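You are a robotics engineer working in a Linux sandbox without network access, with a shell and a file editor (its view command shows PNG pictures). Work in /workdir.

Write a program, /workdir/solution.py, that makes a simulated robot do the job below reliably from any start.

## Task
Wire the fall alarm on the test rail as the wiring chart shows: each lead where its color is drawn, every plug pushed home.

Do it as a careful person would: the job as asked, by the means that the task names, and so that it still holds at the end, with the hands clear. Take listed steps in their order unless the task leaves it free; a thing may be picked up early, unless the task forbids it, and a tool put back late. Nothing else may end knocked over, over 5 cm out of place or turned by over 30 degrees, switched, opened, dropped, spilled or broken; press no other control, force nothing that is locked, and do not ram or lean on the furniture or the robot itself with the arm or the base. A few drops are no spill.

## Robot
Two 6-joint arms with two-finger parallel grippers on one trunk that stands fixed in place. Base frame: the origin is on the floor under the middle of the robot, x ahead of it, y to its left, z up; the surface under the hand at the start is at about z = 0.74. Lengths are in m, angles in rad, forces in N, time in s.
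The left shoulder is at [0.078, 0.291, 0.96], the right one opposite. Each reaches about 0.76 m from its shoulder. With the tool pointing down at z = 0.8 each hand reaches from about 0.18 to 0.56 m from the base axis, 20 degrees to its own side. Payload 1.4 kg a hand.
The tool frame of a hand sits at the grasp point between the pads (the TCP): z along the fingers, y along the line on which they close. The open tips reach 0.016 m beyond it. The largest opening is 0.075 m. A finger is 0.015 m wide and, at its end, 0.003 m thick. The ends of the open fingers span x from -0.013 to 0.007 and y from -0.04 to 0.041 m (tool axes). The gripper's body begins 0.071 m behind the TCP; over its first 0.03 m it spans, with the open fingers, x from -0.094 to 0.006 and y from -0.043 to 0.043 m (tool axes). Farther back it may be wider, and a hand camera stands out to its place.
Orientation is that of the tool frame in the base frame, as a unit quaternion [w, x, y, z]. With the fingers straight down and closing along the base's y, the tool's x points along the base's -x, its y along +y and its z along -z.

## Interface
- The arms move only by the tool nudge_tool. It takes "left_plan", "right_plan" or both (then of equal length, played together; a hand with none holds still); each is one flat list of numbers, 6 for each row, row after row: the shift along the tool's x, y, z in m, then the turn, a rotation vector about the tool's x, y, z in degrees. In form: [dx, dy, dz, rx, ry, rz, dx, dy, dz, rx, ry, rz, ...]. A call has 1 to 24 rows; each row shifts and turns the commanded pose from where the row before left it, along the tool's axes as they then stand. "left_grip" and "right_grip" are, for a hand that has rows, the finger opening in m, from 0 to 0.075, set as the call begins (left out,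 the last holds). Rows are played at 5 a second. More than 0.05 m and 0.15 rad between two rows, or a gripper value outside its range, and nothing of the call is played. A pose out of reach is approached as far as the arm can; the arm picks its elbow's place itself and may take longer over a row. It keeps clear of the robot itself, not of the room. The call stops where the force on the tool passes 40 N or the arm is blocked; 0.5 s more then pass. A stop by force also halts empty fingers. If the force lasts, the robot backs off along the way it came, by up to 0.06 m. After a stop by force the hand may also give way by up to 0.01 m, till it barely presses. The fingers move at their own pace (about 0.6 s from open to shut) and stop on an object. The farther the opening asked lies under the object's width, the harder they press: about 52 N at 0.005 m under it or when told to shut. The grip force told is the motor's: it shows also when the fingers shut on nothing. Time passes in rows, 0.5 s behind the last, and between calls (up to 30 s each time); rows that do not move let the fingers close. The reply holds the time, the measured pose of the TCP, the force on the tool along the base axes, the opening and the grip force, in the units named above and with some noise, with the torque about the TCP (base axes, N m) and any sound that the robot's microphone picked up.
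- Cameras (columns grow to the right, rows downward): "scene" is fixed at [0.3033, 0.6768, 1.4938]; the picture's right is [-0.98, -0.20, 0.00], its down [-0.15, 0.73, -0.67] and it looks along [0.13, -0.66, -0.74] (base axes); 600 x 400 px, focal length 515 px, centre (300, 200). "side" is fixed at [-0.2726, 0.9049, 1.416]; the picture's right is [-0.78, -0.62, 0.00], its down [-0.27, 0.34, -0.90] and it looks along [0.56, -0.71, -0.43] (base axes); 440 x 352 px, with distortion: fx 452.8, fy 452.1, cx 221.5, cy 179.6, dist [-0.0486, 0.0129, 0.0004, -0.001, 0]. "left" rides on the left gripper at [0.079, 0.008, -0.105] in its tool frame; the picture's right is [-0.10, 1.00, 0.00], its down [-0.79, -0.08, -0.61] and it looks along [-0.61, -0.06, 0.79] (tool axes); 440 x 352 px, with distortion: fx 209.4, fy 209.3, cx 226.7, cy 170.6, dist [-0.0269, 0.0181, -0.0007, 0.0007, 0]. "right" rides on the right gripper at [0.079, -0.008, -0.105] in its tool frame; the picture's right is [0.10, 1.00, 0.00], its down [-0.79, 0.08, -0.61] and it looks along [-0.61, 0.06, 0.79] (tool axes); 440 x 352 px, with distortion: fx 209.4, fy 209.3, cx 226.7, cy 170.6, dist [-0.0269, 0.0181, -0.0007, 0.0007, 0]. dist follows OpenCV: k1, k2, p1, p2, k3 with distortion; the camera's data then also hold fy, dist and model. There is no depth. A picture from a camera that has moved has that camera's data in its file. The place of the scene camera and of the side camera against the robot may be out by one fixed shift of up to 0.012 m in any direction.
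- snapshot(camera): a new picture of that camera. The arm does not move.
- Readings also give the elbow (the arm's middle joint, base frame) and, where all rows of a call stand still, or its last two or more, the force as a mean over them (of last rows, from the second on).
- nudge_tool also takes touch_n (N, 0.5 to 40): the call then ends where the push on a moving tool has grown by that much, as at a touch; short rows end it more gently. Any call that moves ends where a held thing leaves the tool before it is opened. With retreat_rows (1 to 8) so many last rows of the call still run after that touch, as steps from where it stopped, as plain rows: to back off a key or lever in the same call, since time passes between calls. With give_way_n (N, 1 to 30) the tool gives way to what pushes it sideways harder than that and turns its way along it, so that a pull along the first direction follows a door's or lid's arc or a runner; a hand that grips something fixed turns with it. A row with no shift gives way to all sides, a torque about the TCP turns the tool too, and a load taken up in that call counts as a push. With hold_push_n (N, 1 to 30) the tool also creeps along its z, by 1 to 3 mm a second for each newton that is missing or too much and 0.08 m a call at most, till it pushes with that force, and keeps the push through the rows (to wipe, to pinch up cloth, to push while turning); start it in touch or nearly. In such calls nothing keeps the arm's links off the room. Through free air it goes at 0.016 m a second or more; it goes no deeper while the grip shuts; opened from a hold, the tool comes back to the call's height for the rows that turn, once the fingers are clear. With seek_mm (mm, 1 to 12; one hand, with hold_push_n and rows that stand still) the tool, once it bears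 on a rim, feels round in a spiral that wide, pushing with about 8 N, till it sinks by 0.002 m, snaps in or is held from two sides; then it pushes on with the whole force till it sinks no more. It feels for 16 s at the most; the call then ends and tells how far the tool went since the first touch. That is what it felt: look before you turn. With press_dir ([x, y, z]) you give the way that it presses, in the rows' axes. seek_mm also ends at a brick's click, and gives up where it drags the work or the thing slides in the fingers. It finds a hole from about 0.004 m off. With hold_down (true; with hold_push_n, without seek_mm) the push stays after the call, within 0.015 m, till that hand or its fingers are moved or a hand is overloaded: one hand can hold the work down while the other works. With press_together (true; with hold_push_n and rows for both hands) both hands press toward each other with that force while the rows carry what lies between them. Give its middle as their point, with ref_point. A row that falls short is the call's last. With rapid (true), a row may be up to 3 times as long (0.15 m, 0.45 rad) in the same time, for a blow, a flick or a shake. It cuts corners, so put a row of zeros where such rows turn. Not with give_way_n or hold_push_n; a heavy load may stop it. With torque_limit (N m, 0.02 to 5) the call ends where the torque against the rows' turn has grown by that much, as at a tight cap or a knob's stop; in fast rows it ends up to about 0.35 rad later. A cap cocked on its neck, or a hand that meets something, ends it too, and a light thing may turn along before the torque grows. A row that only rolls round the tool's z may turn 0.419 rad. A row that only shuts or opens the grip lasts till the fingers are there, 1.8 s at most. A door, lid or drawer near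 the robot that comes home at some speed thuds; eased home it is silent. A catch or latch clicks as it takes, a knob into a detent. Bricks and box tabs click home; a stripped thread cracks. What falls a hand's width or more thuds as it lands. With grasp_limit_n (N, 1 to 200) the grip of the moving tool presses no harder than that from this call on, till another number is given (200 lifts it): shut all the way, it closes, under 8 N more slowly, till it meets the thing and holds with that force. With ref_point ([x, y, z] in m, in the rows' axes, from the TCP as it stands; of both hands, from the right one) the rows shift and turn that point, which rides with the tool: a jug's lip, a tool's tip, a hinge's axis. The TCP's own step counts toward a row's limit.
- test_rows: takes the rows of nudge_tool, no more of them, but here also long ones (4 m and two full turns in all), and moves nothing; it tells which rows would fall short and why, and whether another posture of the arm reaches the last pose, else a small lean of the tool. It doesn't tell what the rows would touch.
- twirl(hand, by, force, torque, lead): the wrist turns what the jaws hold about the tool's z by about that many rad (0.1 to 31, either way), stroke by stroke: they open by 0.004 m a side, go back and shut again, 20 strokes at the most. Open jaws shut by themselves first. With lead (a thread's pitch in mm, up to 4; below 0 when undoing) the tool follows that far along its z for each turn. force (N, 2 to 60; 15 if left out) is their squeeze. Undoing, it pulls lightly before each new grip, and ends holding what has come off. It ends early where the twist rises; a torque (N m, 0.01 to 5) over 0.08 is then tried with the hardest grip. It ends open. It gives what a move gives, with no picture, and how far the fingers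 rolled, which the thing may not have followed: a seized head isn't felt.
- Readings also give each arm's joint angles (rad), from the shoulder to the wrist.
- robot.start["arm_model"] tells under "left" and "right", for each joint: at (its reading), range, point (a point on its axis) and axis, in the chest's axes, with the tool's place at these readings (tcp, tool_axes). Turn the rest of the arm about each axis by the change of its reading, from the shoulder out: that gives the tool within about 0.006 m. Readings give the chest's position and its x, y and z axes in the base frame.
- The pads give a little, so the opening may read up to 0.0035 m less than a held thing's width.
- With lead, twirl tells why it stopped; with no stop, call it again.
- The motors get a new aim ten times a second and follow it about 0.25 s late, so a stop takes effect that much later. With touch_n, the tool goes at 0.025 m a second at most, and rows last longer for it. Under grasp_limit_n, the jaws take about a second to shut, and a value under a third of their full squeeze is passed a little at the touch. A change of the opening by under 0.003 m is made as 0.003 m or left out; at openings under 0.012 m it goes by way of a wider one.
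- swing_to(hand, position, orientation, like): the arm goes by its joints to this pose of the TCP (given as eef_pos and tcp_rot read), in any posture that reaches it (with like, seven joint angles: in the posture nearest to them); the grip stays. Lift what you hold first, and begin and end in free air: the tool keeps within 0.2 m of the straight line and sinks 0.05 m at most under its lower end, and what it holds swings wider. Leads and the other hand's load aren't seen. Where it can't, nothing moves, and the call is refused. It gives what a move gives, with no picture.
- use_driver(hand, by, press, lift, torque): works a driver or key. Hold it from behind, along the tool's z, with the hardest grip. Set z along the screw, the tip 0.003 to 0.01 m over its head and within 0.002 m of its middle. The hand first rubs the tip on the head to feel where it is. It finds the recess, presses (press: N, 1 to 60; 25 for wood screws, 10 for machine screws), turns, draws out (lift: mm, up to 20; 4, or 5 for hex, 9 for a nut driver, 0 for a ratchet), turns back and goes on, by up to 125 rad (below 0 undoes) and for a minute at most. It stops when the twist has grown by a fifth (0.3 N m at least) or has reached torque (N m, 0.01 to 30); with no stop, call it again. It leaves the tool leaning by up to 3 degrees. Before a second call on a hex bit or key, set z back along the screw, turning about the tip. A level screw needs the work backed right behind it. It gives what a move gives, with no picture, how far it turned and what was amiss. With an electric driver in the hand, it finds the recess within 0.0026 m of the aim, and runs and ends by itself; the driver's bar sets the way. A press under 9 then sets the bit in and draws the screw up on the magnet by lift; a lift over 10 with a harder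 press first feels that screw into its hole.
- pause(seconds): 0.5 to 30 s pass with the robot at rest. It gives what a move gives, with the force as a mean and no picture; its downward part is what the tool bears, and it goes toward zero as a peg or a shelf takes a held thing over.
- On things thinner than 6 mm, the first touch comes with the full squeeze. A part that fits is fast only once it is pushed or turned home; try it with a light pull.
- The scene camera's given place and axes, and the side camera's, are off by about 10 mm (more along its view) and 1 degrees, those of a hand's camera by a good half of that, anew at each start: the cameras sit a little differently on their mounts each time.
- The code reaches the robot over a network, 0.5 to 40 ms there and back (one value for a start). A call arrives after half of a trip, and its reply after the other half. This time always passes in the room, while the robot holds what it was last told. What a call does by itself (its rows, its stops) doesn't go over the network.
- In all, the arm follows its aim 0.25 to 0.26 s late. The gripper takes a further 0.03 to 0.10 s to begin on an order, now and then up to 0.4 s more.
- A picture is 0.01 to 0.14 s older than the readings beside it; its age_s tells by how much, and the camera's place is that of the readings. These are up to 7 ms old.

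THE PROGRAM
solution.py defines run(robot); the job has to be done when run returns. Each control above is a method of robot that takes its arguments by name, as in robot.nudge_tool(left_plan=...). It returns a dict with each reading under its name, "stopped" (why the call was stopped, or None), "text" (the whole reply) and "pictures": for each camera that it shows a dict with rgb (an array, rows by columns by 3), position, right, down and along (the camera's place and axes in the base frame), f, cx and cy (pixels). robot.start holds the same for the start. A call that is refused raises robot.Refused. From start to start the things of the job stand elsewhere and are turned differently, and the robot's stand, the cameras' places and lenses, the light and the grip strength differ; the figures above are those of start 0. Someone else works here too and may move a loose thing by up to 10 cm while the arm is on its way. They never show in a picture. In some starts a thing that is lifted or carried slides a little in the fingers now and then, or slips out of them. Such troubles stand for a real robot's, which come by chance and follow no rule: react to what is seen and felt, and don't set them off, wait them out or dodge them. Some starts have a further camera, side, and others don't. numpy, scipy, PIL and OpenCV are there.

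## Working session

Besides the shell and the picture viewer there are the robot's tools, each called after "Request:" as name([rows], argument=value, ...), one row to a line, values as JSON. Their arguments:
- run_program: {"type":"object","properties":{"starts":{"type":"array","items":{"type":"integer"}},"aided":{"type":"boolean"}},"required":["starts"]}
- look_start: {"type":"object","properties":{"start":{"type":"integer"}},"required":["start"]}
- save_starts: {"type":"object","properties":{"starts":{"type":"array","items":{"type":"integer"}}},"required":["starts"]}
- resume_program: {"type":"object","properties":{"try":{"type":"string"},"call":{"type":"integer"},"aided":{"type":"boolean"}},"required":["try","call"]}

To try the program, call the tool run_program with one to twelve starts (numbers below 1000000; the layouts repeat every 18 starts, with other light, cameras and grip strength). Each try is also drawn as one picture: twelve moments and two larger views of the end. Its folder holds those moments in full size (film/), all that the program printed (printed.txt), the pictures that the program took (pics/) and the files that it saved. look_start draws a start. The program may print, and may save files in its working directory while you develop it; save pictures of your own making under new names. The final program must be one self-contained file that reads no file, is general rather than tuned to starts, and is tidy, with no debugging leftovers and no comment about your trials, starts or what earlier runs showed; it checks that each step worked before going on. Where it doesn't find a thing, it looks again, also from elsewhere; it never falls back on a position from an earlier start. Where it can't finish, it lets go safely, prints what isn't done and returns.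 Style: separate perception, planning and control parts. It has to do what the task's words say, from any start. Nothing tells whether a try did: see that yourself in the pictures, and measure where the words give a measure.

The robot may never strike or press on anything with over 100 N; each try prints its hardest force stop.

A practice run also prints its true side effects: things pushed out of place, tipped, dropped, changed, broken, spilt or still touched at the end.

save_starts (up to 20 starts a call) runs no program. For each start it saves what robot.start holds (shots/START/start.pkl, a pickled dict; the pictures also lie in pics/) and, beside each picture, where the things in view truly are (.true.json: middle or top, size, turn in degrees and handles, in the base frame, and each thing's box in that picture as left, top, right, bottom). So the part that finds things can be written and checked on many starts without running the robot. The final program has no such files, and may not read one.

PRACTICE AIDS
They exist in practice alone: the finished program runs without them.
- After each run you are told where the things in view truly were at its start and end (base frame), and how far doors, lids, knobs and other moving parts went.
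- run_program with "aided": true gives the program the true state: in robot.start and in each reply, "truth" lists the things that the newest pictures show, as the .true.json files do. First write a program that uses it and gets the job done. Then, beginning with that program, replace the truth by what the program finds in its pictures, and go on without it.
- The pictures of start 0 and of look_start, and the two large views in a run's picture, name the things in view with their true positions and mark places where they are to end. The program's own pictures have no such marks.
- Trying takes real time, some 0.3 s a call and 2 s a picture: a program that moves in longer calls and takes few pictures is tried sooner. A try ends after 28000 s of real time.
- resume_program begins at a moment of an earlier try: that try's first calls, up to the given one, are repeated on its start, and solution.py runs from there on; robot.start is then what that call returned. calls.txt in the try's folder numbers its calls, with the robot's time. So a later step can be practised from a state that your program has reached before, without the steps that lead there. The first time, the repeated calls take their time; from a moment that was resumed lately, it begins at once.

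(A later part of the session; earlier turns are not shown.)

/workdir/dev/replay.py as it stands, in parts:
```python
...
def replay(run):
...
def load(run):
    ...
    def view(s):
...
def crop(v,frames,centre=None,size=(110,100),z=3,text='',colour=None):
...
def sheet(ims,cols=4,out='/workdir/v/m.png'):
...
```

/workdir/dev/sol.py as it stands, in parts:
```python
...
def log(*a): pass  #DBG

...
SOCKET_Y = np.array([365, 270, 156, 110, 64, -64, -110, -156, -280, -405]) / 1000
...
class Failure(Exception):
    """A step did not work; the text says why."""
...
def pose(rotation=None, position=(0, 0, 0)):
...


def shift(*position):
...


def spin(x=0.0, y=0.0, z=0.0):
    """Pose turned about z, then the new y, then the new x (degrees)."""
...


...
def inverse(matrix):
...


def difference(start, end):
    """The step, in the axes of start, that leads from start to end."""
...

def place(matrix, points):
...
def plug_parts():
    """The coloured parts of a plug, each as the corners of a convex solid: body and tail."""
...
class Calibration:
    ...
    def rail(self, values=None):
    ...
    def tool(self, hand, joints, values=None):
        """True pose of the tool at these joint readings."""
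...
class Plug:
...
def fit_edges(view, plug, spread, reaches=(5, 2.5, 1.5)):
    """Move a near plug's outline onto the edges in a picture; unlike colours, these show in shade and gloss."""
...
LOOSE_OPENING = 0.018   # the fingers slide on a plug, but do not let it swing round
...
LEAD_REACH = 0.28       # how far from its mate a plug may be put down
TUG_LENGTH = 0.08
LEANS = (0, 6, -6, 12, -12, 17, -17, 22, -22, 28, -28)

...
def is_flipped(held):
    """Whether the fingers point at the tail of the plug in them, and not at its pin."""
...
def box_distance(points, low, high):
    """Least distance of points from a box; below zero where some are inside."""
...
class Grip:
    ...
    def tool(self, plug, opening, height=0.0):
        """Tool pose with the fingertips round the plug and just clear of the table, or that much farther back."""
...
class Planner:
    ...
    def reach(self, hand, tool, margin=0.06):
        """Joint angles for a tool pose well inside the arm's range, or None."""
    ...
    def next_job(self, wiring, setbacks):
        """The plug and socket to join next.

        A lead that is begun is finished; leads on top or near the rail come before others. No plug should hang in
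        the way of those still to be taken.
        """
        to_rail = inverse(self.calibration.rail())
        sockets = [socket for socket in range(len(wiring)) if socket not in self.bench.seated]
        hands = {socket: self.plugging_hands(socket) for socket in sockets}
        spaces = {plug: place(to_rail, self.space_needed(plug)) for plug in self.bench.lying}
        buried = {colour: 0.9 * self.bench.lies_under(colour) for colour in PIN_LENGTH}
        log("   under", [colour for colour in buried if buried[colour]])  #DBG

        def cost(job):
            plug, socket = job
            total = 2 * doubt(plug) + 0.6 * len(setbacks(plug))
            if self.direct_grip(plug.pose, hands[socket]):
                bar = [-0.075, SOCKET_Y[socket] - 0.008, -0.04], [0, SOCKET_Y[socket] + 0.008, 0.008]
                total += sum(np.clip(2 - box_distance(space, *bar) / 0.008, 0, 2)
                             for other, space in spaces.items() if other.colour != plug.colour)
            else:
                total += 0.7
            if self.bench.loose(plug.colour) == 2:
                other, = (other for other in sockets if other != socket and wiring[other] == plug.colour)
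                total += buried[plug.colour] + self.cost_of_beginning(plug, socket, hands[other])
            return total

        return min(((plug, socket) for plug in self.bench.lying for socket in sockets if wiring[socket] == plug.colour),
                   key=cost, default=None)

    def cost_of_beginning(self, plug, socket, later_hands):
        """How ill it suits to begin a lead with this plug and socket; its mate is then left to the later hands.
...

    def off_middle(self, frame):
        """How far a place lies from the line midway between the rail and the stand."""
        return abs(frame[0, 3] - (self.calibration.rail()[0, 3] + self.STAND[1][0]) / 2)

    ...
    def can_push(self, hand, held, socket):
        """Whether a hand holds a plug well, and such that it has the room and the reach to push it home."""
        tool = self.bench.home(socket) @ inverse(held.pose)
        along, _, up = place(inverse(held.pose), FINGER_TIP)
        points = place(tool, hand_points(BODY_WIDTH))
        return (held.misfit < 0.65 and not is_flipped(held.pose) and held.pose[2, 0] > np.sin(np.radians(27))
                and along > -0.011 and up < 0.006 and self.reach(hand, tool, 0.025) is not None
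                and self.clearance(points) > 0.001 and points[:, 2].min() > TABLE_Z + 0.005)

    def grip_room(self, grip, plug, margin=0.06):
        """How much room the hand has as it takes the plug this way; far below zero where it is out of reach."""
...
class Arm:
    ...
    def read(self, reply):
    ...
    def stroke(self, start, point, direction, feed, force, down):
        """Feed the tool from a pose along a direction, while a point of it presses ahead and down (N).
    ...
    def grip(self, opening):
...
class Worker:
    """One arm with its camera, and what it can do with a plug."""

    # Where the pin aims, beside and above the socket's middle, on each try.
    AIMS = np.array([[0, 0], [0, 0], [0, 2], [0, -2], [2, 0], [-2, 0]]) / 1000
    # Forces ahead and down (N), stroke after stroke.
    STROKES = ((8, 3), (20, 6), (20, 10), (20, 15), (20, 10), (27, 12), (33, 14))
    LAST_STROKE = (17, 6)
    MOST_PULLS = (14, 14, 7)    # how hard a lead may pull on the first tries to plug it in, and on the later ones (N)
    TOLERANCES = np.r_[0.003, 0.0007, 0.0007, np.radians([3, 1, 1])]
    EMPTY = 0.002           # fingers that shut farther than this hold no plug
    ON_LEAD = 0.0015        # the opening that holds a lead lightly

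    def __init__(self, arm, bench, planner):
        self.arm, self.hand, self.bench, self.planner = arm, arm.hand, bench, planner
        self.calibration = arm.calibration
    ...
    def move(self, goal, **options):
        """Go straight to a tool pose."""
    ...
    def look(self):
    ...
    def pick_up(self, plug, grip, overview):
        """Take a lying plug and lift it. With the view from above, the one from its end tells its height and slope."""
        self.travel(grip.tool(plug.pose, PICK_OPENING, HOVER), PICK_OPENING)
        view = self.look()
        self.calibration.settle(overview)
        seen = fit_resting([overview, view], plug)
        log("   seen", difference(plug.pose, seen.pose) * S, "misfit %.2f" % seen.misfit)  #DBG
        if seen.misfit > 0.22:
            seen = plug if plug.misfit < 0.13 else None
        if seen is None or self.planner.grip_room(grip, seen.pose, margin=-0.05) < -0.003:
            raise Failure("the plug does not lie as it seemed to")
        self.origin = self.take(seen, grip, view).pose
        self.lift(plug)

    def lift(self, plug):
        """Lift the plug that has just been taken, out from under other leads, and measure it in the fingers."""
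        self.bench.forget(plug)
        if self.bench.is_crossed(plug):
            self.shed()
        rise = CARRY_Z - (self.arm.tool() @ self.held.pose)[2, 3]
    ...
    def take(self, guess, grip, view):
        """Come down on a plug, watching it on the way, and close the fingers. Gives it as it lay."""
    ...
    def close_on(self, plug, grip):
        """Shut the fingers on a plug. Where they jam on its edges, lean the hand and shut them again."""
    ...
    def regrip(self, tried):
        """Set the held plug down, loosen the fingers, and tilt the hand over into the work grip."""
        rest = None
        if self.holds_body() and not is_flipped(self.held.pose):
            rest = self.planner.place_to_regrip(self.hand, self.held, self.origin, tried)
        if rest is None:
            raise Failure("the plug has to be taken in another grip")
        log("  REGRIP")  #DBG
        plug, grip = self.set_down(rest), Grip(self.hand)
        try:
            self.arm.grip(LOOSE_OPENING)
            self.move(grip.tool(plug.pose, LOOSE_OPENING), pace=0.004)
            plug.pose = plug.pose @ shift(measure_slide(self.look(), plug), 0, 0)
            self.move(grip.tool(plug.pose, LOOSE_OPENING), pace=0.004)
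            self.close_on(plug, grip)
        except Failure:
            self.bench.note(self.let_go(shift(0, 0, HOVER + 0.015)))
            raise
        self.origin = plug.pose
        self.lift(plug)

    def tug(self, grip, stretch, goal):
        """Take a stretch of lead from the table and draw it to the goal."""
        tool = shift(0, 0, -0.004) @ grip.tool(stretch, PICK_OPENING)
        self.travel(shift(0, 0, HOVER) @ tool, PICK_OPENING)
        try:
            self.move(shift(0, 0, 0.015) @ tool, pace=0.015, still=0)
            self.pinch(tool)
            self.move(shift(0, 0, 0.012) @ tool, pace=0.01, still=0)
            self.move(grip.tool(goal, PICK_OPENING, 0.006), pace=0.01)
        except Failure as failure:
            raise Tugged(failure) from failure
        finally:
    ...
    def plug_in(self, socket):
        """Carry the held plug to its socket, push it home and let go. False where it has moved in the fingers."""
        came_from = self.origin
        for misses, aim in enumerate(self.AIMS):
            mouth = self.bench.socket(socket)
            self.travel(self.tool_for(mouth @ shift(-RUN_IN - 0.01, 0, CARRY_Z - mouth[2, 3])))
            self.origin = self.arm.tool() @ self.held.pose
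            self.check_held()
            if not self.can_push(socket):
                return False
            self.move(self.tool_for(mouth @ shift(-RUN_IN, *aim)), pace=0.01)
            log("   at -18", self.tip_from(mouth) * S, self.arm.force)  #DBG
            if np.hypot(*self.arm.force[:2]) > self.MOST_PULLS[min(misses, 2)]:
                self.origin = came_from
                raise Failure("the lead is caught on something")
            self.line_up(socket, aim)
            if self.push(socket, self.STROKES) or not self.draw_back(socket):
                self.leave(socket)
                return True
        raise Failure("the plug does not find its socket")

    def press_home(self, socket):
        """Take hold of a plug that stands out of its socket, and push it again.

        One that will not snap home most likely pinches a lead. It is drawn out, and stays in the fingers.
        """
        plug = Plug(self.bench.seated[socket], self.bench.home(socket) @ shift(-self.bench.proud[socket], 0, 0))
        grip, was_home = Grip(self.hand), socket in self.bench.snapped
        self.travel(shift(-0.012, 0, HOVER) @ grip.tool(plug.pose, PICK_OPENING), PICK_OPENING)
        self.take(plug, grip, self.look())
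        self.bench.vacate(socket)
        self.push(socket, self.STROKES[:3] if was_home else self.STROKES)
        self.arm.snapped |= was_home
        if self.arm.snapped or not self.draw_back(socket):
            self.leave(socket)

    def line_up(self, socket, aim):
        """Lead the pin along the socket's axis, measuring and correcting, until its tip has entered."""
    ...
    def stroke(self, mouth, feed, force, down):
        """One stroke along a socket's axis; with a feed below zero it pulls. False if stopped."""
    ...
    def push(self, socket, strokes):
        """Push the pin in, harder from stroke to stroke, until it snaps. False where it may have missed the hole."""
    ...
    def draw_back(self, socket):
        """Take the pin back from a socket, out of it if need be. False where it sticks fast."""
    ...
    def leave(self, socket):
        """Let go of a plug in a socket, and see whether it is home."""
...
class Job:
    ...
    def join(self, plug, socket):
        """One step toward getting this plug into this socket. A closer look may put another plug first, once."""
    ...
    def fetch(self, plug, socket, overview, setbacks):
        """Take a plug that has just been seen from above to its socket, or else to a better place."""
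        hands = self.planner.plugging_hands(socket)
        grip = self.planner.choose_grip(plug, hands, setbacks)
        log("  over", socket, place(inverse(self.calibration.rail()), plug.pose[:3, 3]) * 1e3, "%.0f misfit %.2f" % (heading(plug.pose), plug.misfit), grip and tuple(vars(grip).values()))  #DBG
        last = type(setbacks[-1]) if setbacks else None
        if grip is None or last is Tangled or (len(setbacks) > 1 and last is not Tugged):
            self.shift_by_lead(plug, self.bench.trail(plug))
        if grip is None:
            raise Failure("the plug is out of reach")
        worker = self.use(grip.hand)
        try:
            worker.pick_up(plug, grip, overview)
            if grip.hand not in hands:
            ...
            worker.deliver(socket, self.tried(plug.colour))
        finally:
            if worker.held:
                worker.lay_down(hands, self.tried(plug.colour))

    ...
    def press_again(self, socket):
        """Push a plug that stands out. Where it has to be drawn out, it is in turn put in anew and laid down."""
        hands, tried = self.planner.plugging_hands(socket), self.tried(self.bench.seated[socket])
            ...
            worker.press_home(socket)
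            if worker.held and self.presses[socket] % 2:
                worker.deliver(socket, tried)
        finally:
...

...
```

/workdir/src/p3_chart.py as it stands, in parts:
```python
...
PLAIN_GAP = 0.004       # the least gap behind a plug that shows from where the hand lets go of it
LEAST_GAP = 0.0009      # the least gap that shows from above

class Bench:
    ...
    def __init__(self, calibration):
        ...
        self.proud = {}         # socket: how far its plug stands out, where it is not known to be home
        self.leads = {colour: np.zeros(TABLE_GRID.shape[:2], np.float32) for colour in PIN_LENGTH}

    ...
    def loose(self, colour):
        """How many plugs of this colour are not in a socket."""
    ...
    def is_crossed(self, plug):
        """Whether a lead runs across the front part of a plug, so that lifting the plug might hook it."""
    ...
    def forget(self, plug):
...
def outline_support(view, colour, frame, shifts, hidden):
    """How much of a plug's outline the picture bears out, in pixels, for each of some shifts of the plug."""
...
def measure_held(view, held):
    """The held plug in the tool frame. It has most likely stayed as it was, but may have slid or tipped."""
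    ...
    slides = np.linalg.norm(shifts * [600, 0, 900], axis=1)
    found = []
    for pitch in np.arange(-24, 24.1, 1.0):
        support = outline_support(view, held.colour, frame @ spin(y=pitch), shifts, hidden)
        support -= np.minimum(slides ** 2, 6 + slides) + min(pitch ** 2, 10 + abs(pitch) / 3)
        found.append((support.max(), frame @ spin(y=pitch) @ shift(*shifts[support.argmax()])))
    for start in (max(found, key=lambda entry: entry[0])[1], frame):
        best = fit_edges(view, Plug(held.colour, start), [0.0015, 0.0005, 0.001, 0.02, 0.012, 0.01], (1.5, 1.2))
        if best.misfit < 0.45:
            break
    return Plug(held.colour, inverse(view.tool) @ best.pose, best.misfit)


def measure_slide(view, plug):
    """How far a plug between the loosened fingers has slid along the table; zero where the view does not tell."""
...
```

```bash
cd /workdir && cat > /tmp/tilts.py <<'E'
import re,glob,os,sys,pickle,numpy as np
sys.path.insert(0,'/workdir/dev'); import sol
rows=[]
for f in sorted(glob.glob('/workdir/runs/02[2345]_start*/fits.pkl')):
    d=os.path.dirname(f); rec={r['view']['i']:r for r in pickle.load(open(f,'rb'))}
    cur=None
    def close():
        global cur
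        if cur and cur['held']: rows.append(cur)
        cur=None
    for l in open(d+'/log.txt'):
        i=int(l.split()[0]) if l[0].isdigit() else -1
        if 'at -18' in l: close(); cur=dict(run=os.path.basename(d),i=i,held=[],snap=False,caught=False,push=[])
        if cur is None: continue
        if ' held [' in l and not cur['push']:
            r=rec[i]; h=sol.inverse(r['view']['tool'])@r['fits'][-1][1]; along,_,up=sol.place(sol.inverse(h),sol.FINGER_TIP)*1e3
            cur['held'].append((i,np.degrees(np.arcsin(h[2,0])),along,up,r['fits'][-1][2],r['view']['marks'])); cur['colour']=r['colour']
        if 'heard snap' in l: cur['snap']=True
        if 'caught' in l: cur['caught']=True
        m=re.search(r'push (\d+) (\d+) \[\s*(\S+)',l)
        if m: cur['push'].append(float(m[3]))
        if re.search('way out|JOIN|left [0-9] [sN]|FAILURE',l): close()
    close()
ok=np.array([r['held'][-1][1:] for r in rows if r['snap']]); np.set_printoptions(precision=2,suppress=True)
print(len(ok),'snapped; tilt along up misfit marks'); print(np.percentile(ok,[0,2,10,50,90,98,100],axis=0))
for r in rows:
    h=r['held'][-1]
    if not r['snap'] or h[1]>45 or h[4]>0.45: print(r['run'],r['colour'],'OK  ' if r['snap'] else 'MISS',h[0],'tilt %.0f along %.0f up %.0f misfit %.2f marks %d'%h[1:],r['push'][:4])
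E
python3 /tmp/tilts.py
```

```text
140 snapped; tilt along up misfit marks
[[34.71 -8.19 -5.2   0.1   0.  ]
 [35.74 -7.02 -3.16  0.1   0.  ]
 [37.91 -5.23 -1.87  0.12  0.  ]
 [39.83 -2.72 -0.49  0.24  4.  ]
 [41.21 -0.5   0.75  0.35  8.  ]
 [47.15  1.77  2.49  0.45 11.22]
 [57.02  7.16  5.65  0.67 12.  ]]
023_start63 red MISS 176 tilt 40 along -3 up -0 misfit 0.27 marks 9 [1.8]
023_start63 red MISS 191 tilt 40 along -4 up 0 misfit 0.27 marks 8 [1.9]
023_start63 black MISS 325 tilt 37 along 0 up -5 misfit 0.43 marks 0 [-4.9]
023_start63 black MISS 341 tilt 37 along 0 up -5 misfit 0.43 marks 0 [-4.3]
023_start63 black MISS 357 tilt 39 along -2 up -3 misfit 0.33 marks 0 [-2.2]
023_start63 black MISS 373 tilt 39 along -3 up -3 misfit 0.33 marks 0 [-0.3]
023_start63 black MISS 389 tilt 37 along -3 up -4 misfit 0.31 marks 0 [-1.3]
023_start63 black MISS 405 tilt 37 along -2 up -4 misfit 0.29 marks 0 [-2.2]
023_start63 black MISS 441 tilt 32 along 5 up -1 misfit 0.17 marks 0 [-0.1]
023_start63 black MISS 480 tilt 41 along 7 up 1 misfit 0.10 marks 3 [2.3, 2.2, -8.2]
023_start63 black MISS 544 tilt 36 along -3 up -1 misfit 0.26 marks 3 [2.5, 2.7, -10.6]
023_start63 blue MISS 653 tilt 41 along -0 up -0 misfit 0.29 marks 0 [-0.1]
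023_start63 black MISS 737 tilt 40 along -1 up -2 misfit 0.00 marks 4 [0.4]
023_start63 black MISS 751 tilt 39 along -2 up -2 misfit 0.13 marks 4 [0.2, 0.2]
023_start63 black MISS 767 tilt 40 along -2 up -2 misfit 0.00 marks 4 [0.9, 0.1]
023_start69 yellow MISS 284 tilt 27 along -1 up 3 misfit 0.40 marks 3 [-1.4]
023_start69 green MISS 529 tilt 38 along -3 up -1 misfit 0.30 marks 6 [0.7]
023_start69 green OK   573 tilt 40 along -2 up 0 misfit 0.49 marks 7 [18.5, 30.0, 30.3]
023_start69 red MISS 933 tilt 38 along -2 up -10 misfit 0.44 marks 0 [-9.1]
023_start69 red MISS 949 tilt 35 along -0 up -11 misfit 0.38 marks 0 [-9.5]
023_start69 red MISS 965 tilt 35 along 0 up -11 misfit 0.62 marks 0 [-9.5]
023_start69 red MISS 981 tilt 35 along 0 up -11 misfit 0.87 marks 0 [-10.0]
023_start70 green MISS 121 tilt 40 along -3 up 0 misfit 0.30 marks 6 [1.9]
023_start70 red MISS 169 tilt 58 along 3 up -1 misfit 0.02 marks 8 [10.4, -2.5]
023_start70 red MISS 183 tilt 57 along 5 up -1 misfit 0.02 marks 8 [8.4, -5.3]
023_start70 red OK   198 tilt 57 along 6 up -1 misfit 0.12 marks 8 [8.2, 27.5, 30.2]
023_start70 blue MISS 408 tilt 40 along -3 up 1 misfit 0.28 marks 0 [-0.9]
023_start70 black MISS 548 tilt 30 along 1 up -3 misfit 0.35 marks 0 [-0.7]
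024_start56 green MISS 329 tilt 39 along -8 up -1 misfit 0.36 marks 10 [-6.2]
024_start56 green MISS 345 tilt 36 along -7 up -2 misfit 0.22 marks 9 [3.0, -9.7]
024_start56 green MISS 359 tilt 34 along -7 up -2 misfit 0.28 marks 8 [-7.7]
024_start56 green MISS 375 tilt 34 along -7 up -2 misfit 0.20 marks 7 [-7.0]
024_start56 blue MISS 501 tilt 41 along -2 up -2 misfit 0.34 marks 4 [-2.6]
024_start56 black MISS 700 tilt 38 along 1 up -5 misfit 0.37 marks 4 [-4.9]
024_start56 black OK   779 tilt 43 along -5 up -1 misfit 0.67 marks 3 [6.2, 7.5]
024_start57 green MISS 73 tilt 40 along -5 up 2 misfit 0.36 marks 6 [0.8]
024_start58 yellow MISS 414 tilt 40 along -4 up -2 misfit 0.21 marks 3 [0.5]
024_start61 black MISS 261 tilt 39 along -6 up -7 misfit 0.49 marks 0 [18.8, 3.6, -8.5]
024_start61 black MISS 276 tilt 39 along -6 up -8 misfit 0.53 marks 0 [14.6, 17.8, 18.1, 17.9]
024_start61 black MISS 296 tilt 38 along -5 up -8 misfit 0.71 marks 0 [17.7, 6.5, 0.5]
024_start61 black MISS 314 tilt 47 along -2 up -7 misfit 0.21 marks 0 [6.1, 12.1, 13.3, 0.3]
024_start61 black MISS 333 tilt 48 along -1 up -7 misfit 0.23 marks 0 [12.9, -2.7]
024_start61 black MISS 350 tilt 48 along -1 up -7 misfit 0.20 marks 0 [8.2, 12.9, 13.3, -2.3]
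024_start61 black MISS 390 tilt 31 along -3 up -8 misfit 0.66 marks 0 [-1.5]
024_start61 black MISS 406 tilt 31 along -2 up -8 misfit 0.63 marks 0 [-1.3]
024_start61 black MISS 421 tilt 30 along -2 up -9 misfit 0.42 marks 0 [-1.7]
024_start61 black MISS 449 tilt 40 along -9 up -8 misfit 0.59 marks 0 [2.1, 2.0, -10.3]
024_start61 black MISS 466 tilt 39 along -8 up -8 misfit 0.44 marks 0 [2.1, 2.1, -15.2]
024_start61 black MISS 482 tilt 38 along -8 up -9 misfit 0.66 marks 0 [1.4]
024_start61 black MISS 498 tilt 36 along -6 up -10 misfit 0.66 marks 0 [-0.2]
024_start61 black MISS 511 tilt 37 along -6 up -9 misfit 0.44 marks 0 [0.4]
024_start61 black MISS 525 tilt 37 along -6 up -9 misfit 0.46 marks 0 [0.1]
024_start64 blue MISS 225 tilt 40 along -4 up -1 misfit 0.15 marks 4 [-0.3]
024_start64 blue MISS 238 tilt 40 along -4 up -1 misfit 0.29 marks 4 [0.4]
024_start64 yellow MISS 313 tilt 37 along -3 up 1 misfit 0.30 marks 5 [0.8]
024_start65 blue MISS 121 tilt 40 along -3 up -1 misfit 0.26 marks 5 [-0.3]
024_start65 red MISS 292 tilt 42 along -10 up -4 misfit 0.33 marks 8 [-0.7]
024_start65 black MISS 383 tilt 39 along -3 up -0 misfit 0.24 marks 5 [0.5, 0.4]
024_start65 black MISS 397 tilt 40 along -3 up 0 misfit 0.24 marks 4 [1.3]
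024_start65 black MISS 413 tilt 40 along -4 up 0 misfit 0.10 marks 5 [1.9]
024_start66 red MISS 140 tilt 41 along -1 up 2 misfit 0.12 marks 4 [-0.5]
024_start67 green MISS 181 tilt 38 along -1 up -3 misfit 0.15 marks 9 [-4.8]
024_start67 blue OK   347 tilt 48 along -1 up -3 misfit 0.12 marks 4 [15.6, 29.3, 35.8, 36.2]
024_start68 yellow MISS 376 tilt 40 along -5 up 1 misfit 0.48 marks 0 [14.2, 23.9, 24.6, 24.9]
024_start71 red OK   204 tilt 48 along -4 up -1 misfit 0.17 marks 5 [14.3, 24.8, 25.0]
024_start71 blue MISS 369 tilt 40 along -3 up 0 misfit 0.18 marks 0 [-1.7]
024_start88 green MISS 58 tilt 40 along -9 up -6 misfit 0.43 marks 10 [-6.1]
024_start88 green MISS 73 tilt 40 along -9 up -6 misfit 0.59 marks 10 [-5.7]
024_start88 green MISS 89 tilt 40 along -9 up -6 misfit 0.49 marks 10 [-6.1]
024_start88 green MISS 104 tilt 40 along -9 up -6 misfit 0.59 marks 10 [-6.0]
024_start88 green MISS 120 tilt 40 along -8 up -6 misfit 0.54 marks 10 [-6.8]
024_start88 green MISS 133 tilt 40 along -8 up -6 misfit 0.61 marks 10 [-6.6]
024_start88 black MISS 223 tilt 31 along -2 up -2 misfit 0.27 marks 3 [-0.1]
024_start88 green MISS 385 tilt 40 along -1 up -1 misfit 0.69 marks 3 [-1.4]
024_start88 green OK   401 tilt 40 along -4 up -1 misfit 0.67 marks 4 [17.9, 31.0, 31.6]
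024_start88 red OK   555 tilt 47 along 1 up -3 misfit 0.18 marks 4 [16.6, 25.2, 35.2, 35.8]
```

```bash
cd /workdir && cat > /tmp/regr.py <<'E'
import re,glob,os,sys,pickle,numpy as np
sys.path.insert(0,'/workdir/dev'); import sol
def tau(r):
    h=sol.inverse(r['view']['tool'])@r['fits'][-1][1]; along,_,up=sol.place(sol.inverse(h),sol.FINGER_TIP)*1e3
    return '(%3.0f %3.0f %3.0f m%.2f)'%(np.degrees(np.arcsin(h[2,0])),along,up,r['fits'][-1][2])
for f in sorted(glob.glob('/workdir/runs/02[45]_start*/fits.pkl')):
    d=os.path.dirname(f); rec={r['view']['i']:r for r in pickle.load(open(f,'rb'))}
    out=None;n=0
    for l in open(d+'/log.txt'):
        i=int(l.split()[0]) if l[0].isdigit() else -1
        if out and (n>=3 or re.search('REGRIP|FAILURE|JOIN',l)): print(out+(' FAIL' if 'FAILURE' in l else '')); out=None
        if 'REGRIP' in l: out='%s %4d %-6s'%(d[-2:],i,rec[max(k for k in rec if k<=i)]['colour']); n=0
        if out is None: continue
        if ' held [' in l: out+=' '+tau(rec[i]); n+=1
        m=re.search(r'lay down at \[\s*(\S+)\s+\S+\s+\S+\s*\] (\S+)',l)
        if m: out+=' x%s h%s'%(m[1],m[2])
        m=re.search(r'loose \[\s*(\S+).*\] (\S+)',l)
        if m: out+=' slide %s/%s ->'%(m[1],m[2])
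        if 'lean' in l: out+=' lean'
E
python3 /tmp/regr.py
```

```text
56  168 black  x-50. h0 ( 38  -1  -0 m0.46) slide 15./16 -> ( 39  -3  -3 m0.65)
56  179 black  x-50. h0 ( 40  -4  -4 m0.73) slide 17./-8 -> FAIL
56  235 black  x-90. h45 ( 44  -0   7 m0.25) slide 18./-1 -> FAIL
56  262 black  x-115. h90 ( -0   1  -4 m0.33) slide 12./-13 -> FAIL
56  288 green  x-90. h-90 ( -0  -1  -4 m0.23) slide 17./-31 -> ( 60   6  -2 m0.40)
56  299 green  x-115. h-90 ( 61   9  -3 m0.15) slide -18./-41 -> ( 43  10   7 m9.00)
56  310 green  x-115. h-90 ( 43  10   7 m9.00) slide 18./47 -> ( 39  -8  -1 m0.18) ( 40  -8  -1 m0.39)
56  563 black  x-140. h75 ( 20   2 -11 m0.07) slide 18./-35 -> FAIL
56  669 black  x-115. h60 ( 20  -4  -3 m0.17) slide -11./-20 -> ( 23  -6  -3 m0.14)
56  681 black  x-115. h60 ( 23  -6  -2 m0.21) slide -11./-0 -> ( 39   2  -5 m0.31) ( 39   2  -6 m0.20)
56  709 black  x-115. h0 ( 38   2  -6 m0.19) slide 18./2 -> ( 32  -2  -2 m0.24) x-90. h-75 (-49   6  -7 m0.00)
56  745 black  x-90. h75 (  0  -1  -5 m0.86) slide 18./12 -> FAIL
58  187 red    x-200. h-120 ( 20  -0  -5 m0.18) slide 6./26 -> ( 40  -3  -2 m9.00)
58  198 red    x-200. h-120 ( 40  -3  -2 m9.00) slide 11./40 -> ( 39  -4  -3 m0.45) ( 39  -5  -3 m0.36)
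58  326 blue   x-200. h-135 ( -0   2  -5 m0.17) slide -13./37 -> ( 40   6  -1 m0.41) ( 39   7  -2 m0.25)
61  243 black  x-140. h105 ( -1   1  -4 m0.15) slide 4./21 -> ( 42  -5  -5 m0.31) ( 39  -6  -7 m0.23)
61  431 black  x-50. h0 ( 30  -2  -9 m0.34) slide 4./23 -> ( 39  -6  -4 m0.51) ( 39  -8  -9 m0.17)
61  553 black  x-140. h60 ( 19  -3 -10 m0.26) slide -2./-27 -> ( 32  -3  -5 m0.29) ( 33  -3  -4 m0.19)
61  632 yellow x-90. h15 ( 16   2  -5 m0.16) slide 3./41 -> ( 39  -5  -3 m0.37) ( 41  -6  -2 m0.12)
64  132 black  x-70. h75 ( 18  -3  -1 m0.16) slide -4./37 -> ( 39  -1  -2 m0.11) ( 39  -1  -2 m0.10)
64  387 red    x-90. h-60 ( 18  -2  -0 m0.32) slide 15./-3 -> FAIL
64  414 red    x-115. h0 ( 40   1  -1 m0.28) slide 10./0 -> lean ( 42  -8  -1 m0.07) ( 42  -8  -1 m0.45)
65   76 green  x-90. h-45 ( 19   2   5 m0.07) slide 3./35 -> ( 39  -4  -2 m0.10) ( 38  -3  -2 m0.15)
65  274 red    x-140. h-30 ( 20  -1  -3 m0.15) slide 15./14 -> ( 42 -10  -4 m0.26) ( 42 -10  -5 m0.38)
65  303 red    x-50. h0 ( 35 -12  -4 m0.38) slide 5./37 -> ( 38  -2  -0 m0.26) ( 38  -3   0 m0.21)
66   38 black  x-115. h105 (  2   2   2 m0.16) slide 2./22 -> ( 41  -6  -1 m0.12) ( 40  -8  -0 m0.31)
66  268 green  x-140. h-90 ( -0  -0  -5 m0.18) slide 0./48 -> ( 40  -2  -2 m0.20) ( 40  -2  -2 m0.15)
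67  163 green  x-70. h-90 ( -0   4  -6 m0.17) slide 0./54 -> ( 39  -2  -4 m0.21) ( 39  -2  -4 m0.40)
67  289 blue   x-200. h-105 ( 10  -1  -4 m0.10) slide 14./35 -> ( 38 -11  -1 m0.63) ( 27  -9   5 m0.32)
67  303 blue   x-170. h0 ( 27  -9   5 m0.53) slide 18./1 -> FAIL
67  329 blue   x-140. h0 ( 39   6  -0 m0.33) slide 15./24 -> ( 40  -4  -6 m0.35) ( 40  -4  -4 m0.35)
68  358 yellow x-115. h0 ( 31  -8   8 m0.34) slide 7./13 -> ( 39  -3  -0 m0.39) ( 39  -4   0 m0.40)
88   39 green  x-140. h-90 (  0   2  -3 m0.14) slide 17./44 -> ( 43 -11  -5 m0.22) ( 42 -10  -5 m0.56)
88  191 yellow x-200. h120 ( 18   0   1 m0.10) slide 9./-2 -> FAIL
88  303 yellow x-200. h135 ( 40  -1   0 m0.73) slide 6./46 -> ( 39  -5  -1 m0.60) ( 39  -6  -2 m0.13)
88  537 red    x-140. h-60 ( 21  -1  -2 m0.12) slide 3./20 -> ( 40  -1  -1 m0.62) ( 40   1  -5 m0.32)
88  583 red    x-140. h-45 ( -0  -1  -6 m0.39) slide 0./57 -> ( 39  -2  -2 m0.30) ( 39  -2   0 m0.14)
```

```bash
cd /workdir && cat > /tmp/aims.py <<'E'
import re,glob,os,sys,numpy as np
def vec(l): return [float(x) for x in re.search(r'\[([^\]]*)\]',l)[1].split()]
allf=[]
for d in sorted(sum((glob.glob(f'/workdir/runs/{p}_start*') for p in sys.argv[1:]),[])):
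    if not os.path.exists(d+'/log.txt'): continue
    seq=[]; cur=None; col=None
    def flush():
        global seq
        if len(seq)>1 and len(seq)<7: 
            print(d[-2:],col,' | '.join('%d: %.1f,%.1f > %.1f,%.1f,%.1f > %.1f,%.1f,%.1f %s'%(c['i'],*c['last'][1:3],*c['creep'][:3],*c['p'][:3],'OK' if c['snap'] else '') for c in seq if 'p' in c))
        if seq and 'p' in seq[0]: allf.append((col[:5],seq[0]))
        seq=[]
    for l in open(d+'/log.txt'):
        if re.search('JOIN|REGRIP|PRESS',l): flush()
        m=re.search(r'JOIN (\w+) (\d)',l)
        if m: col=m[1]+m[2]
        if 'at -18' in l: cur=dict(i=int(l.split()[0]),snap=False); seq.append(cur)
        elif seq and re.search(r' at -0',l): cur['last']=vec(l)
        elif seq and re.search(r' at 0',l): cur['creep']=vec(l)
        elif seq and ' push ' in l and 'p' not in cur: cur['p']=vec(l)
        elif seq and 'heard snap' in l: cur['snap']=True
    flush()
np.set_printoptions(precision=1,suppress=True)
for blk in (False,True):
    A=[c for col,c in allf if (col=='black')==blk]
    ok=np.array([c['last'][:3]+c['creep'][:3]+c['p'][:3] for c in A if c['snap']]); print('black' if blk else 'jack',len(ok),'of',len(A)); print(np.percentile(ok,[10,50,90],axis=0))
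E
python3 /tmp/aims.py 023 024
```

```text
63 red8 172: 0.4,-0.3 > 1.4,-0.4,-4.6 > 1.8,-0.4,-10.1  | 187: 0.7,0.5 > 1.7,0.3,-4.7 > 1.9,1.0,-10.4  | 203: 0.4,0.2 > 4.2,0.7,-0.5 > 17.5,1.7,2.0 OK
63 black9 321: 3.5,-3.9 > -3.9,3.5,-5.0 > -4.9,18.1,-12.7  | 337: 4.6,-0.7 > -4.3,4.5,-2.7 > -4.3,5.2,-3.8  | 353: 1.1,0.3 > -2.5,1.2,-4.0 > -2.2,1.9,-7.3  | 369: 0.5,-1.2 > -1.2,0.2,-4.0 > -0.3,0.1,-2.1  | 385: -2.7,0.3 > -1.6,-2.3,-2.8 > -1.3,0.0,-4.1  | 401: -0.5,-0.4 > -2.7,-0.1,-1.9 > -2.2,-2.4,-7.5 
63 black9 540: 0.6,-0.3 > -4.0,1.9,-0.6 > 2.5,5.1,2.1  | 556: -0.1,-0.6 > 2.6,1.6,2.5 > 9.2,-0.1,2.3 OK
63 blue2 649: -0.1,0.7 > 0.4,-0.5,-3.1 > -0.1,-2.5,-9.7  | 664: -0.4,0.6 > 3.7,0.7,-0.9 > 18.8,-0.7,0.3 OK
63 black7 733: 0.4,-0.1 > 0.4,0.4,-3.1 > 0.4,0.4,-7.5  | 747: 0.6,-0.3 > -0.1,-1.4,-3.0 > 0.2,-0.7,-5.6  | 763: 1.0,-0.6 > 0.4,1.2,1.4 > 0.9,3.6,-4.8  | 780: 0.4,-0.0 > 0.8,1.7,1.7 > 7.8,1.2,1.4 OK
69 green3 525: -0.3,-0.2 > 0.3,1.1,-0.6 > 0.7,1.4,-0.1  | 538: 0.5,-1.5 > 2.9,-0.6,-0.3 > 17.5,-2.4,1.0 OK
69 red8 929: -1.1,-3.5 > -8.5,-0.9,-9.2 > -9.1,-1.3,-9.2  | 945: -0.5,-4.2 > -9.3,-1.0,-9.2 > -9.5,-0.7,-9.4  | 961: -0.4,-3.4 > -9.5,0.0,-10.1 > -9.5,0.6,-8.8  | 977: 0.0,-2.6 > -9.2,-1.1,-9.1 > -10.0,-1.4,-10.4 
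70 green3 117: -0.6,0.5 > 2.0,1.8,-1.6 > 1.9,1.8,-1.8  | 131: 0.5,0.4 > 2.1,1.9,-0.4 > 18.1,-2.3,0.9 OK
70 red6 165: 0.4,0.3 > 3.5,0.6,-1.5 > 10.4,1.7,-5.9  | 179: -0.3,0.3 > 1.5,1.3,-2.3 > 8.4,1.8,-5.8  | 194: -0.3,0.5 > 1.2,0.4,-4.2 > 8.2,1.8,-5.4 OK
70 blue2 404: 0.5,-0.6 > 0.8,0.5,-4.6 > -0.9,2.3,-12.1  | 420: 0.3,0.3 > 1.5,0.1,-1.6 > 16.7,-0.0,-0.1 OK
70 black9 544: -0.7,-0.3 > -0.7,1.2,-2.3 > -0.7,0.9,-5.3  | 559: -1.0,0.1 > 0.8,0.4,-0.6 > 4.7,-0.8,-0.3 OK
56 green1 325: -0.1,0.0 > -6.1,0.3,-9.4 > -6.2,-1.4,-9.5  | 341: -0.2,-0.5 > -6.8,-0.5,-8.3 > 3.0,-0.9,0.3  | 355: 0.3,-0.3 > -7.6,1.1,-9.4 > -7.7,0.9,-8.1  | 371: -0.4,-0.1 > -7.2,-0.2,-9.0 > -7.0,-0.1,-8.3 
56 blue0 497: 1.0,-0.0 > -2.4,0.1,-6.3 > -2.6,0.7,-9.0  | 513: -1.1,-1.8 > 5.1,-2.0,1.1 > 16.3,-1.6,1.4 OK
57 green3 69: 0.5,-0.0 > 1.2,1.4,-4.8 > 0.8,1.7,-10.1  | 84: 1.2,-1.0 > 2.3,-1.0,-0.7 > 18.8,-2.3,1.7 OK
58 yellow4 410: -0.3,0.6 > 0.1,-1.1,-2.9 > 0.5,-3.7,-12.2  | 425: 0.4,0.4 > 1.9,-0.4,-0.6 > 15.3,2.2,0.1 OK
61 black9 257: -0.1,0.1 > 2.1,-1.8,-0.7 > 18.8,-1.3,9.2  | 272: 0.3,0.6 > 8.7,-3.3,4.5 > 14.6,-4.2,1.8  | 292: 0.8,-0.5 > 2.5,0.0,1.0 > 17.7,-0.3,10.2  | 310: -0.7,1.6 > -1.5,-0.9,-2.2 > 6.1,-3.1,0.4  | 329: -0.5,0.4 > -1.7,1.6,0.2 > 12.9,5.8,14.1  | 346: -0.4,0.0 > 2.8,-0.6,0.6 > 8.2,-5.1,0.2 
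61 black9 386: 0.9,0.1 > -1.9,-0.5,-3.2 > -1.5,0.2,-8.0  | 402: -0.4,-0.5 > -2.9,-0.3,-2.1 > -1.3,-0.3,-5.4  | 417: 0.7,0.4 > -1.9,1.9,-2.8 > -1.7,2.8,-9.4 
61 black9 445: 0.5,0.3 > 2.1,-1.7,-0.5 > 2.1,-2.7,-5.2  | 462: 0.2,-0.4 > 1.9,-0.5,0.8 > 2.1,0.2,-3.5  | 478: -1.4,2.3 > 0.5,-0.5,-2.8 > 1.4,-1.4,-6.0  | 494: 0.3,0.6 > -0.2,-0.1,-2.2 > -0.2,-0.5,-4.5  | 507: 0.0,0.6 > 0.2,0.4,-3.4 > 0.4,2.6,-6.9  | 521: -0.7,0.3 > -0.0,0.8,-3.0 > 0.1,-1.3,-6.4 
64 blue2 221: -0.5,0.3 > -0.3,0.3,-4.8 > -0.3,0.5,-9.6  | 234: -0.0,-0.6 > 0.4,-1.2,-3.7 > 0.4,-2.6,-9.8  | 247: -0.4,-0.2 > 0.8,0.2,-2.4 > 16.8,-1.6,1.4 OK
64 yellow5 309: -0.3,0.2 > 0.2,-3.9,-2.6 > 0.8,-5.0,-8.0  | 322: -0.5,0.3 > 0.8,-1.9,-3.6 > 16.3,2.9,2.6 OK
65 blue2 117: 0.6,0.8 > -0.4,-1.0,-4.7 > -0.3,-0.7,-9.7  | 129: -0.2,0.4 > 5.3,0.3,0.1 > 19.1,-0.9,0.9 OK
65 black7 379: 0.2,0.5 > 0.2,-0.7,-1.9 > 0.5,-0.2,-5.9  | 393: 0.1,1.2 > 1.1,1.1,-1.1 > 1.3,2.5,-5.7  | 409: 0.3,-0.0 > 1.8,2.0,-0.2 > 1.9,3.9,-4.8  | 425: -0.7,0.8 > 2.1,0.8,1.1 > 5.0,1.7,1.0 OK
66 red8 136: -0.8,-0.2 > -0.6,-0.8,-5.7 > -0.5,-1.3,-9.3  | 152: -0.1,0.7 > 0.8,0.9,-3.3 > 17.6,1.8,2.2 OK
67 green1 177: -0.5,-0.5 > -4.9,-1.2,-7.9 > -4.8,-1.8,-8.2  | 193: 0.1,-0.7 > 4.4,0.7,0.9 > 17.8,0.3,1.2 OK
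71 blue0 365: 0.0,0.1 > -2.1,-0.1,-4.7 > -1.7,0.9,-9.2  | 380: 0.1,1.3 > 2.7,-1.6,-0.6 > 16.8,-0.3,1.4 OK
88 green1 54: -0.1,-0.8 > -6.3,1.7,-9.5 > -6.1,2.7,-9.0  | 69: -0.5,0.7 > -5.5,0.3,-8.4 > -5.7,-0.8,-8.4  | 85: -0.2,-0.1 > -6.0,0.0,-9.6 > -6.1,-0.8,-9.4  | 100: 0.3,-1.0 > -5.8,0.5,-8.8 > -6.0,-1.8,-9.1  | 116: -0.3,0.6 > -6.8,1.2,-10.7 > -6.8,2.7,-9.9  | 129: 0.2,0.7 > -6.6,0.9,-8.9 > -6.6,-3.1,-8.4 
88 black9 219: 0.5,0.3 > -0.4,1.1,-3.0 > -0.1,1.3,-6.4  | 232: -0.3,-0.2 > 0.1,1.1,0.0 > 4.3,0.5,0.6 OK
88 green3 381: -0.4,0.7 > -1.1,0.2,-6.2 > -1.4,1.0,-10.0  | 397: -0.1,-0.7 > 4.2,0.3,1.1 > 17.9,-1.7,1.9 OK
jack 95 of 117
[[-10.3  -0.6  -0.6   0.   -1.3  -1.7  14.2  -1.9   0.4]
 [ -7.6   0.    0.1   2.9  -0.2  -0.3  16.8  -0.1   1.4]
 [ -3.7   0.6   0.7   5.9   0.8   1.   18.5   1.8   2.1]]
black 24 of 36
[[-9.8 -0.6 -0.4 -0.9 -1.1 -1.6  4.3 -0.8 -0. ]
 [-7.1  0.   0.2  0.9 -0.2 -0.1  6.2  0.   0.7]
 [-5.2  0.6  0.6  2.5  0.3  0.8  9.4  1.   1.3]]
```

```bash
cd /workdir && python3 - <<'E'
def edit(p,*pairs):
    s=open(p).read()
    for a,b in pairs:
        assert s.count(a)==1,(p,a,s.count(a)); s=s.replace(a,b)
    open(p,'w').write(s)
edit('src/p3_chart.py',
('LEAST_GAP = 0.0009 ','LEAST_GAP = 0.0004 '),
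('''        self.leads = {colour: np.zeros''','''        self.stalls = Counter()     # socket: how often a plug has gone in part of the way, but not home
        self.leads = {colour: np.zeros'''),
('''        support = outline_support(view, held.colour, frame @ spin(y=pitch), shifts, hidden)
        support -= np.minimum(slides ** 2, 6 + slides) + min(pitch ** 2, 10 + abs(pitch) / 3)
        found.append((support.max(), frame @ spin(y=pitch) @ shift(*shifts[support.argmax()])))
    for start in (max(found, key=lambda entry: entry[0])[1], frame):
        best = fit_edges(view, Plug(held.colour, start), [0.0015, 0.0005, 0.001, 0.02, 0.012, 0.01], (1.5, 1.2))
        if best.misfit < 0.45:
            break
    return Plug(held.colour, inverse(view.tool) @ best.pose, best.misfit)
''','''        support = outline_support(view, held.colour, frame @ spin(y=pitch), shifts, hidden)
        support -= np.minimum(slides ** 2, 6 + slides)
        supports.append(support.max())
        frames.append(frame @ spin(y=pitch) @ shift(*shifts[support.argmax()]))
    likeliest = frames[np.argmax(supports - np.minimum(pitches ** 2, 10 + np.abs(pitches) / 3))]
    fits = [fit_edges(view, Plug(held.colour, start), [0.0015, 0.0005, 0.001, 0.02, 0.012, 0.01], (1.5, 1.2))
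            for start in (likeliest, frames[np.argmax(supports)], frame)]
    best = next((plug for plug, most in zip(fits, (0.45, 0.3)) if plug.misfit < most), fits[-1])
    return Plug(held.colour, inverse(view.tool) @ best.pose, best.misfit)
'''),
('''    found = []
    for pitch in np.arange(-24, 24.1, 1.0):
''','''    pitches, supports, frames = np.arange(-24, 24.1, 1.0), [], []
    for pitch in pitches:
'''))
edit('src/p5_planning.py',
('''TUG_LENGTH = 0.08
''','''LEAD_SAG = 0.13         # how far a wired lead hangs out from the rail
TUG_LENGTH = 0.08
'''),
('''        A lead that is begun is finished; leads on top or near the rail come before others. No plug should hang in
        the way of those still to be taken.
''','''        A lead that is begun is finished; leads on top or near the rail come before others. No plug or lead should
        hang in the way of those still to be taken.
'''),
('''                total += buried[plug.colour] + self.cost_of_beginning(plug, socket, hands[other])
''','''                total += buried[plug.colour] + self.cost_of_beginning(plug, socket, hands[other])
                total += 0.7 * self.overhang(plug.colour, [socket, other])
'''),
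('''    def off_middle(self, frame):''','''    def overhang(self, colour, sockets):
        """How many plugs of other colours lie where a lead between these sockets will hang."""
        low, high = sorted(SOCKET_Y[sockets])
        bodies = (place(inverse(self.calibration.rail()) @ plug.pose, plug_parts()[0])
                  for plug in self.bench.lying if plug.colour != colour)
        return sum(np.clip(1 - box_distance(body, [-LEAD_SAG, low, -1], [0, high, 1]) / 0.03, 0, 1) for body in bodies)

    def off_middle(self, frame):'''),
('''        return (held.misfit < 0.65 and not is_flipped(held.pose) and held.pose[2, 0] > np.sin(np.radians(27))
                and along > -0.011 and up < 0.006 and self.reach(hand, tool, 0.025) is not None
''','''        return (held.misfit < 0.7 and not is_flipped(held.pose) and 27 < np.degrees(np.arcsin(held.pose[2, 0])) < 52
                and along > -0.009 and abs(up) < 0.0058 and self.reach(hand, tool, 0.025) is not None
'''))
edit('src/p7_job.py',
('''    AIMS = np.array([[0, 0], [0, 0], [0, 2], [0, -2], [2, 0], [-2, 0]]) / 1000
    # Forces ahead and down (N), stroke after stroke.
    STROKES = ((8, 3), (20, 6), (20, 10), (20, 15), (20, 10), (27, 12), (33, 14))
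''','''    AIMS = np.array([[0, 0], [0, 0], [0, -2], [0, 2]]) / 1000
    # Forces ahead and down (N), stroke after stroke. The hard ones would squash a pinched lead, and are a last resort.
    STROKES = ((8, 3), (20, 6), (20, 10), (20, 15))
    HARD_STROKES = ((20, 10), (27, 12), (33, 14))
    MOST_STALLS = 4
'''),
('''        self.origin = self.take(seen, grip, view).pose
        self.lift(plug)

    def lift(self, plug):
        """Lift the plug that has just been taken, out from under other leads, and measure it in the fingers."""
        self.bench.forget(plug)
        if self.bench.is_crossed(plug):
''','''        self.origin = self.take(seen, grip, view).pose
        self.lift(plug, self.bench.is_crossed(plug))

    def lift(self, plug, crossed):
        """Lift the plug that has just been taken, out from under other leads, and measure it in the fingers."""
        self.bench.forget(plug)
        if crossed:
'''),
('''            self.move(grip.tool(plug.pose, LOOSE_OPENING), pace=0.004)
            plug.pose = plug.pose @ shift(measure_slide(self.look(), plug), 0, 0)
            self.move(grip.tool(plug.pose, LOOSE_OPENING), pace=0.004)
            self.close_on(plug, grip)
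''','''            self.move(grip.tool(plug.pose, LOOSE_OPENING), pace=0.004)
            self.follow_slide(plug, grip)
            self.close_on(plug, grip)
'''),
('''        self.origin = plug.pose
        self.lift(plug)
''','''        self.origin = plug.pose
        self.lift(plug, crossed=self.bench.loose(plug.colour) == 1 or self.bench.is_crossed(plug))

    def follow_slide(self, plug, grip):
        """Go after a plug that its lead shifts along between the loosened fingers."""
        for _ in range(2):
            slide = measure_slide(self.look(), plug)
            plug.pose = plug.pose @ shift(slide, 0, 0)
            if self.planner.grip_room(grip, plug.pose, margin=-0.05) < -0.003:
                raise Failure("the plug has slid out of reach")
            self.move(grip.tool(plug.pose, LOOSE_OPENING), pace=0.004)
            if abs(slide) < 0.008:
                return
'''),
('''            self.line_up(socket, aim)
            if self.push(socket, self.STROKES) or not self.draw_back(socket):
                self.leave(socket)
                return True
        raise Failure("the plug does not find its socket")
''','''            self.line_up(socket, aim)
            if self.seat(socket):
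                return True
        raise Failure("the plug does not find its socket")

    def seat(self, socket):
        """Push the held plug home and let go. False where it has been drawn back instead, for another try.

        A plug that goes in, but will not snap home, most likely pinches a lead. Drawing it back sheds that lead.
        """
        stalls = self.bench.stalls
        entered = self.push(socket, self.STROKES + self.HARD_STROKES * (stalls[socket] >= self.MOST_STALLS))
        stalls[socket] += entered and not self.arm.snapped
        if self.arm.snapped or (entered and stalls[socket] > 2 * self.MOST_STALLS) or not self.draw_back(socket):
            self.leave(socket)
            return True
        log("   STALL" if entered else "   miss")  #DBG
        if entered and stalls[socket] % 2 == 0:
            raise Failure("a lead is in the way of the plug")
        return False
'''),
('''        """Take hold of a plug that stands out of its socket, and push it again.

        One that will not snap home most likely pinches a lead. It is drawn out, and stays in the fingers.
        """
''','''        """Take hold of a plug that stands out of its socket, and push it again. It may have to be drawn out."""
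'''),
('''        self.push(socket, self.STROKES[:3] if was_home else self.STROKES)
        self.arm.snapped |= was_home
        if self.arm.snapped or not self.draw_back(socket):
            self.leave(socket)
''','''        if was_home:
            self.push(socket, self.STROKES[:3])
            self.arm.snapped = True
            self.leave(socket)
        else:
            self.seat(socket)
'''),
('''        """Push a plug that stands out. Where it has to be drawn out, it is in turn put in anew and laid down."""''',
 '''        """Push a plug that stands out. Where it has to be drawn out, it is put in anew."""'''),
('''            if worker.held and self.presses[socket] % 2:
''','''            if worker.held:
'''))
E
dev/build.sh dev; python3 dev/lint.py dev/sol.py | grep -v "unused local"; cat > /tmp/heldcmp.py <<'E'
import sys,glob,os,pickle; sys.path.insert(0,'/workdir/dev')
import replay,sol,numpy as np
ims=[];n=0
for f in sorted(glob.glob('/workdir/runs/024_start*/fits.pkl')):
    run=f.split('/')[-2]; rec,view=replay.load(run)
    for r in rec:
        if r['held'] is None or not r.get('fits'): continue
        n+=1
        if r['fits'][0][2]<0.45: continue
        v=view(r['view']); new=sol.measure_held(v,sol.Plug(r['colour'],r['held'])); old=r['fits'][-1]
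        d=sol.difference(old[1],v.tool@new.pose)*sol.S
        if np.abs(d).max()>0.5:
            v.rgb=255*(v.rgb/255)**0.6
            ims.append(replay.crop(v,[old[1],v.tool@new.pose],size=(56,60),z=4,text='%s %d p%.0f %.2f>%.2f'%(run[-2:],v.index,d[4],old[2],new.misfit)))
print(n,len(ims)); replay.sheet(ims[:32],8)
E
python3 /tmp/heldcmp.py
```

```text
attr? start 1544
attr? start 2076
attr? Refused 1582
attr? nudge_tool 1581
attr? start 2076
attr? snapshot 1657
684 22
```

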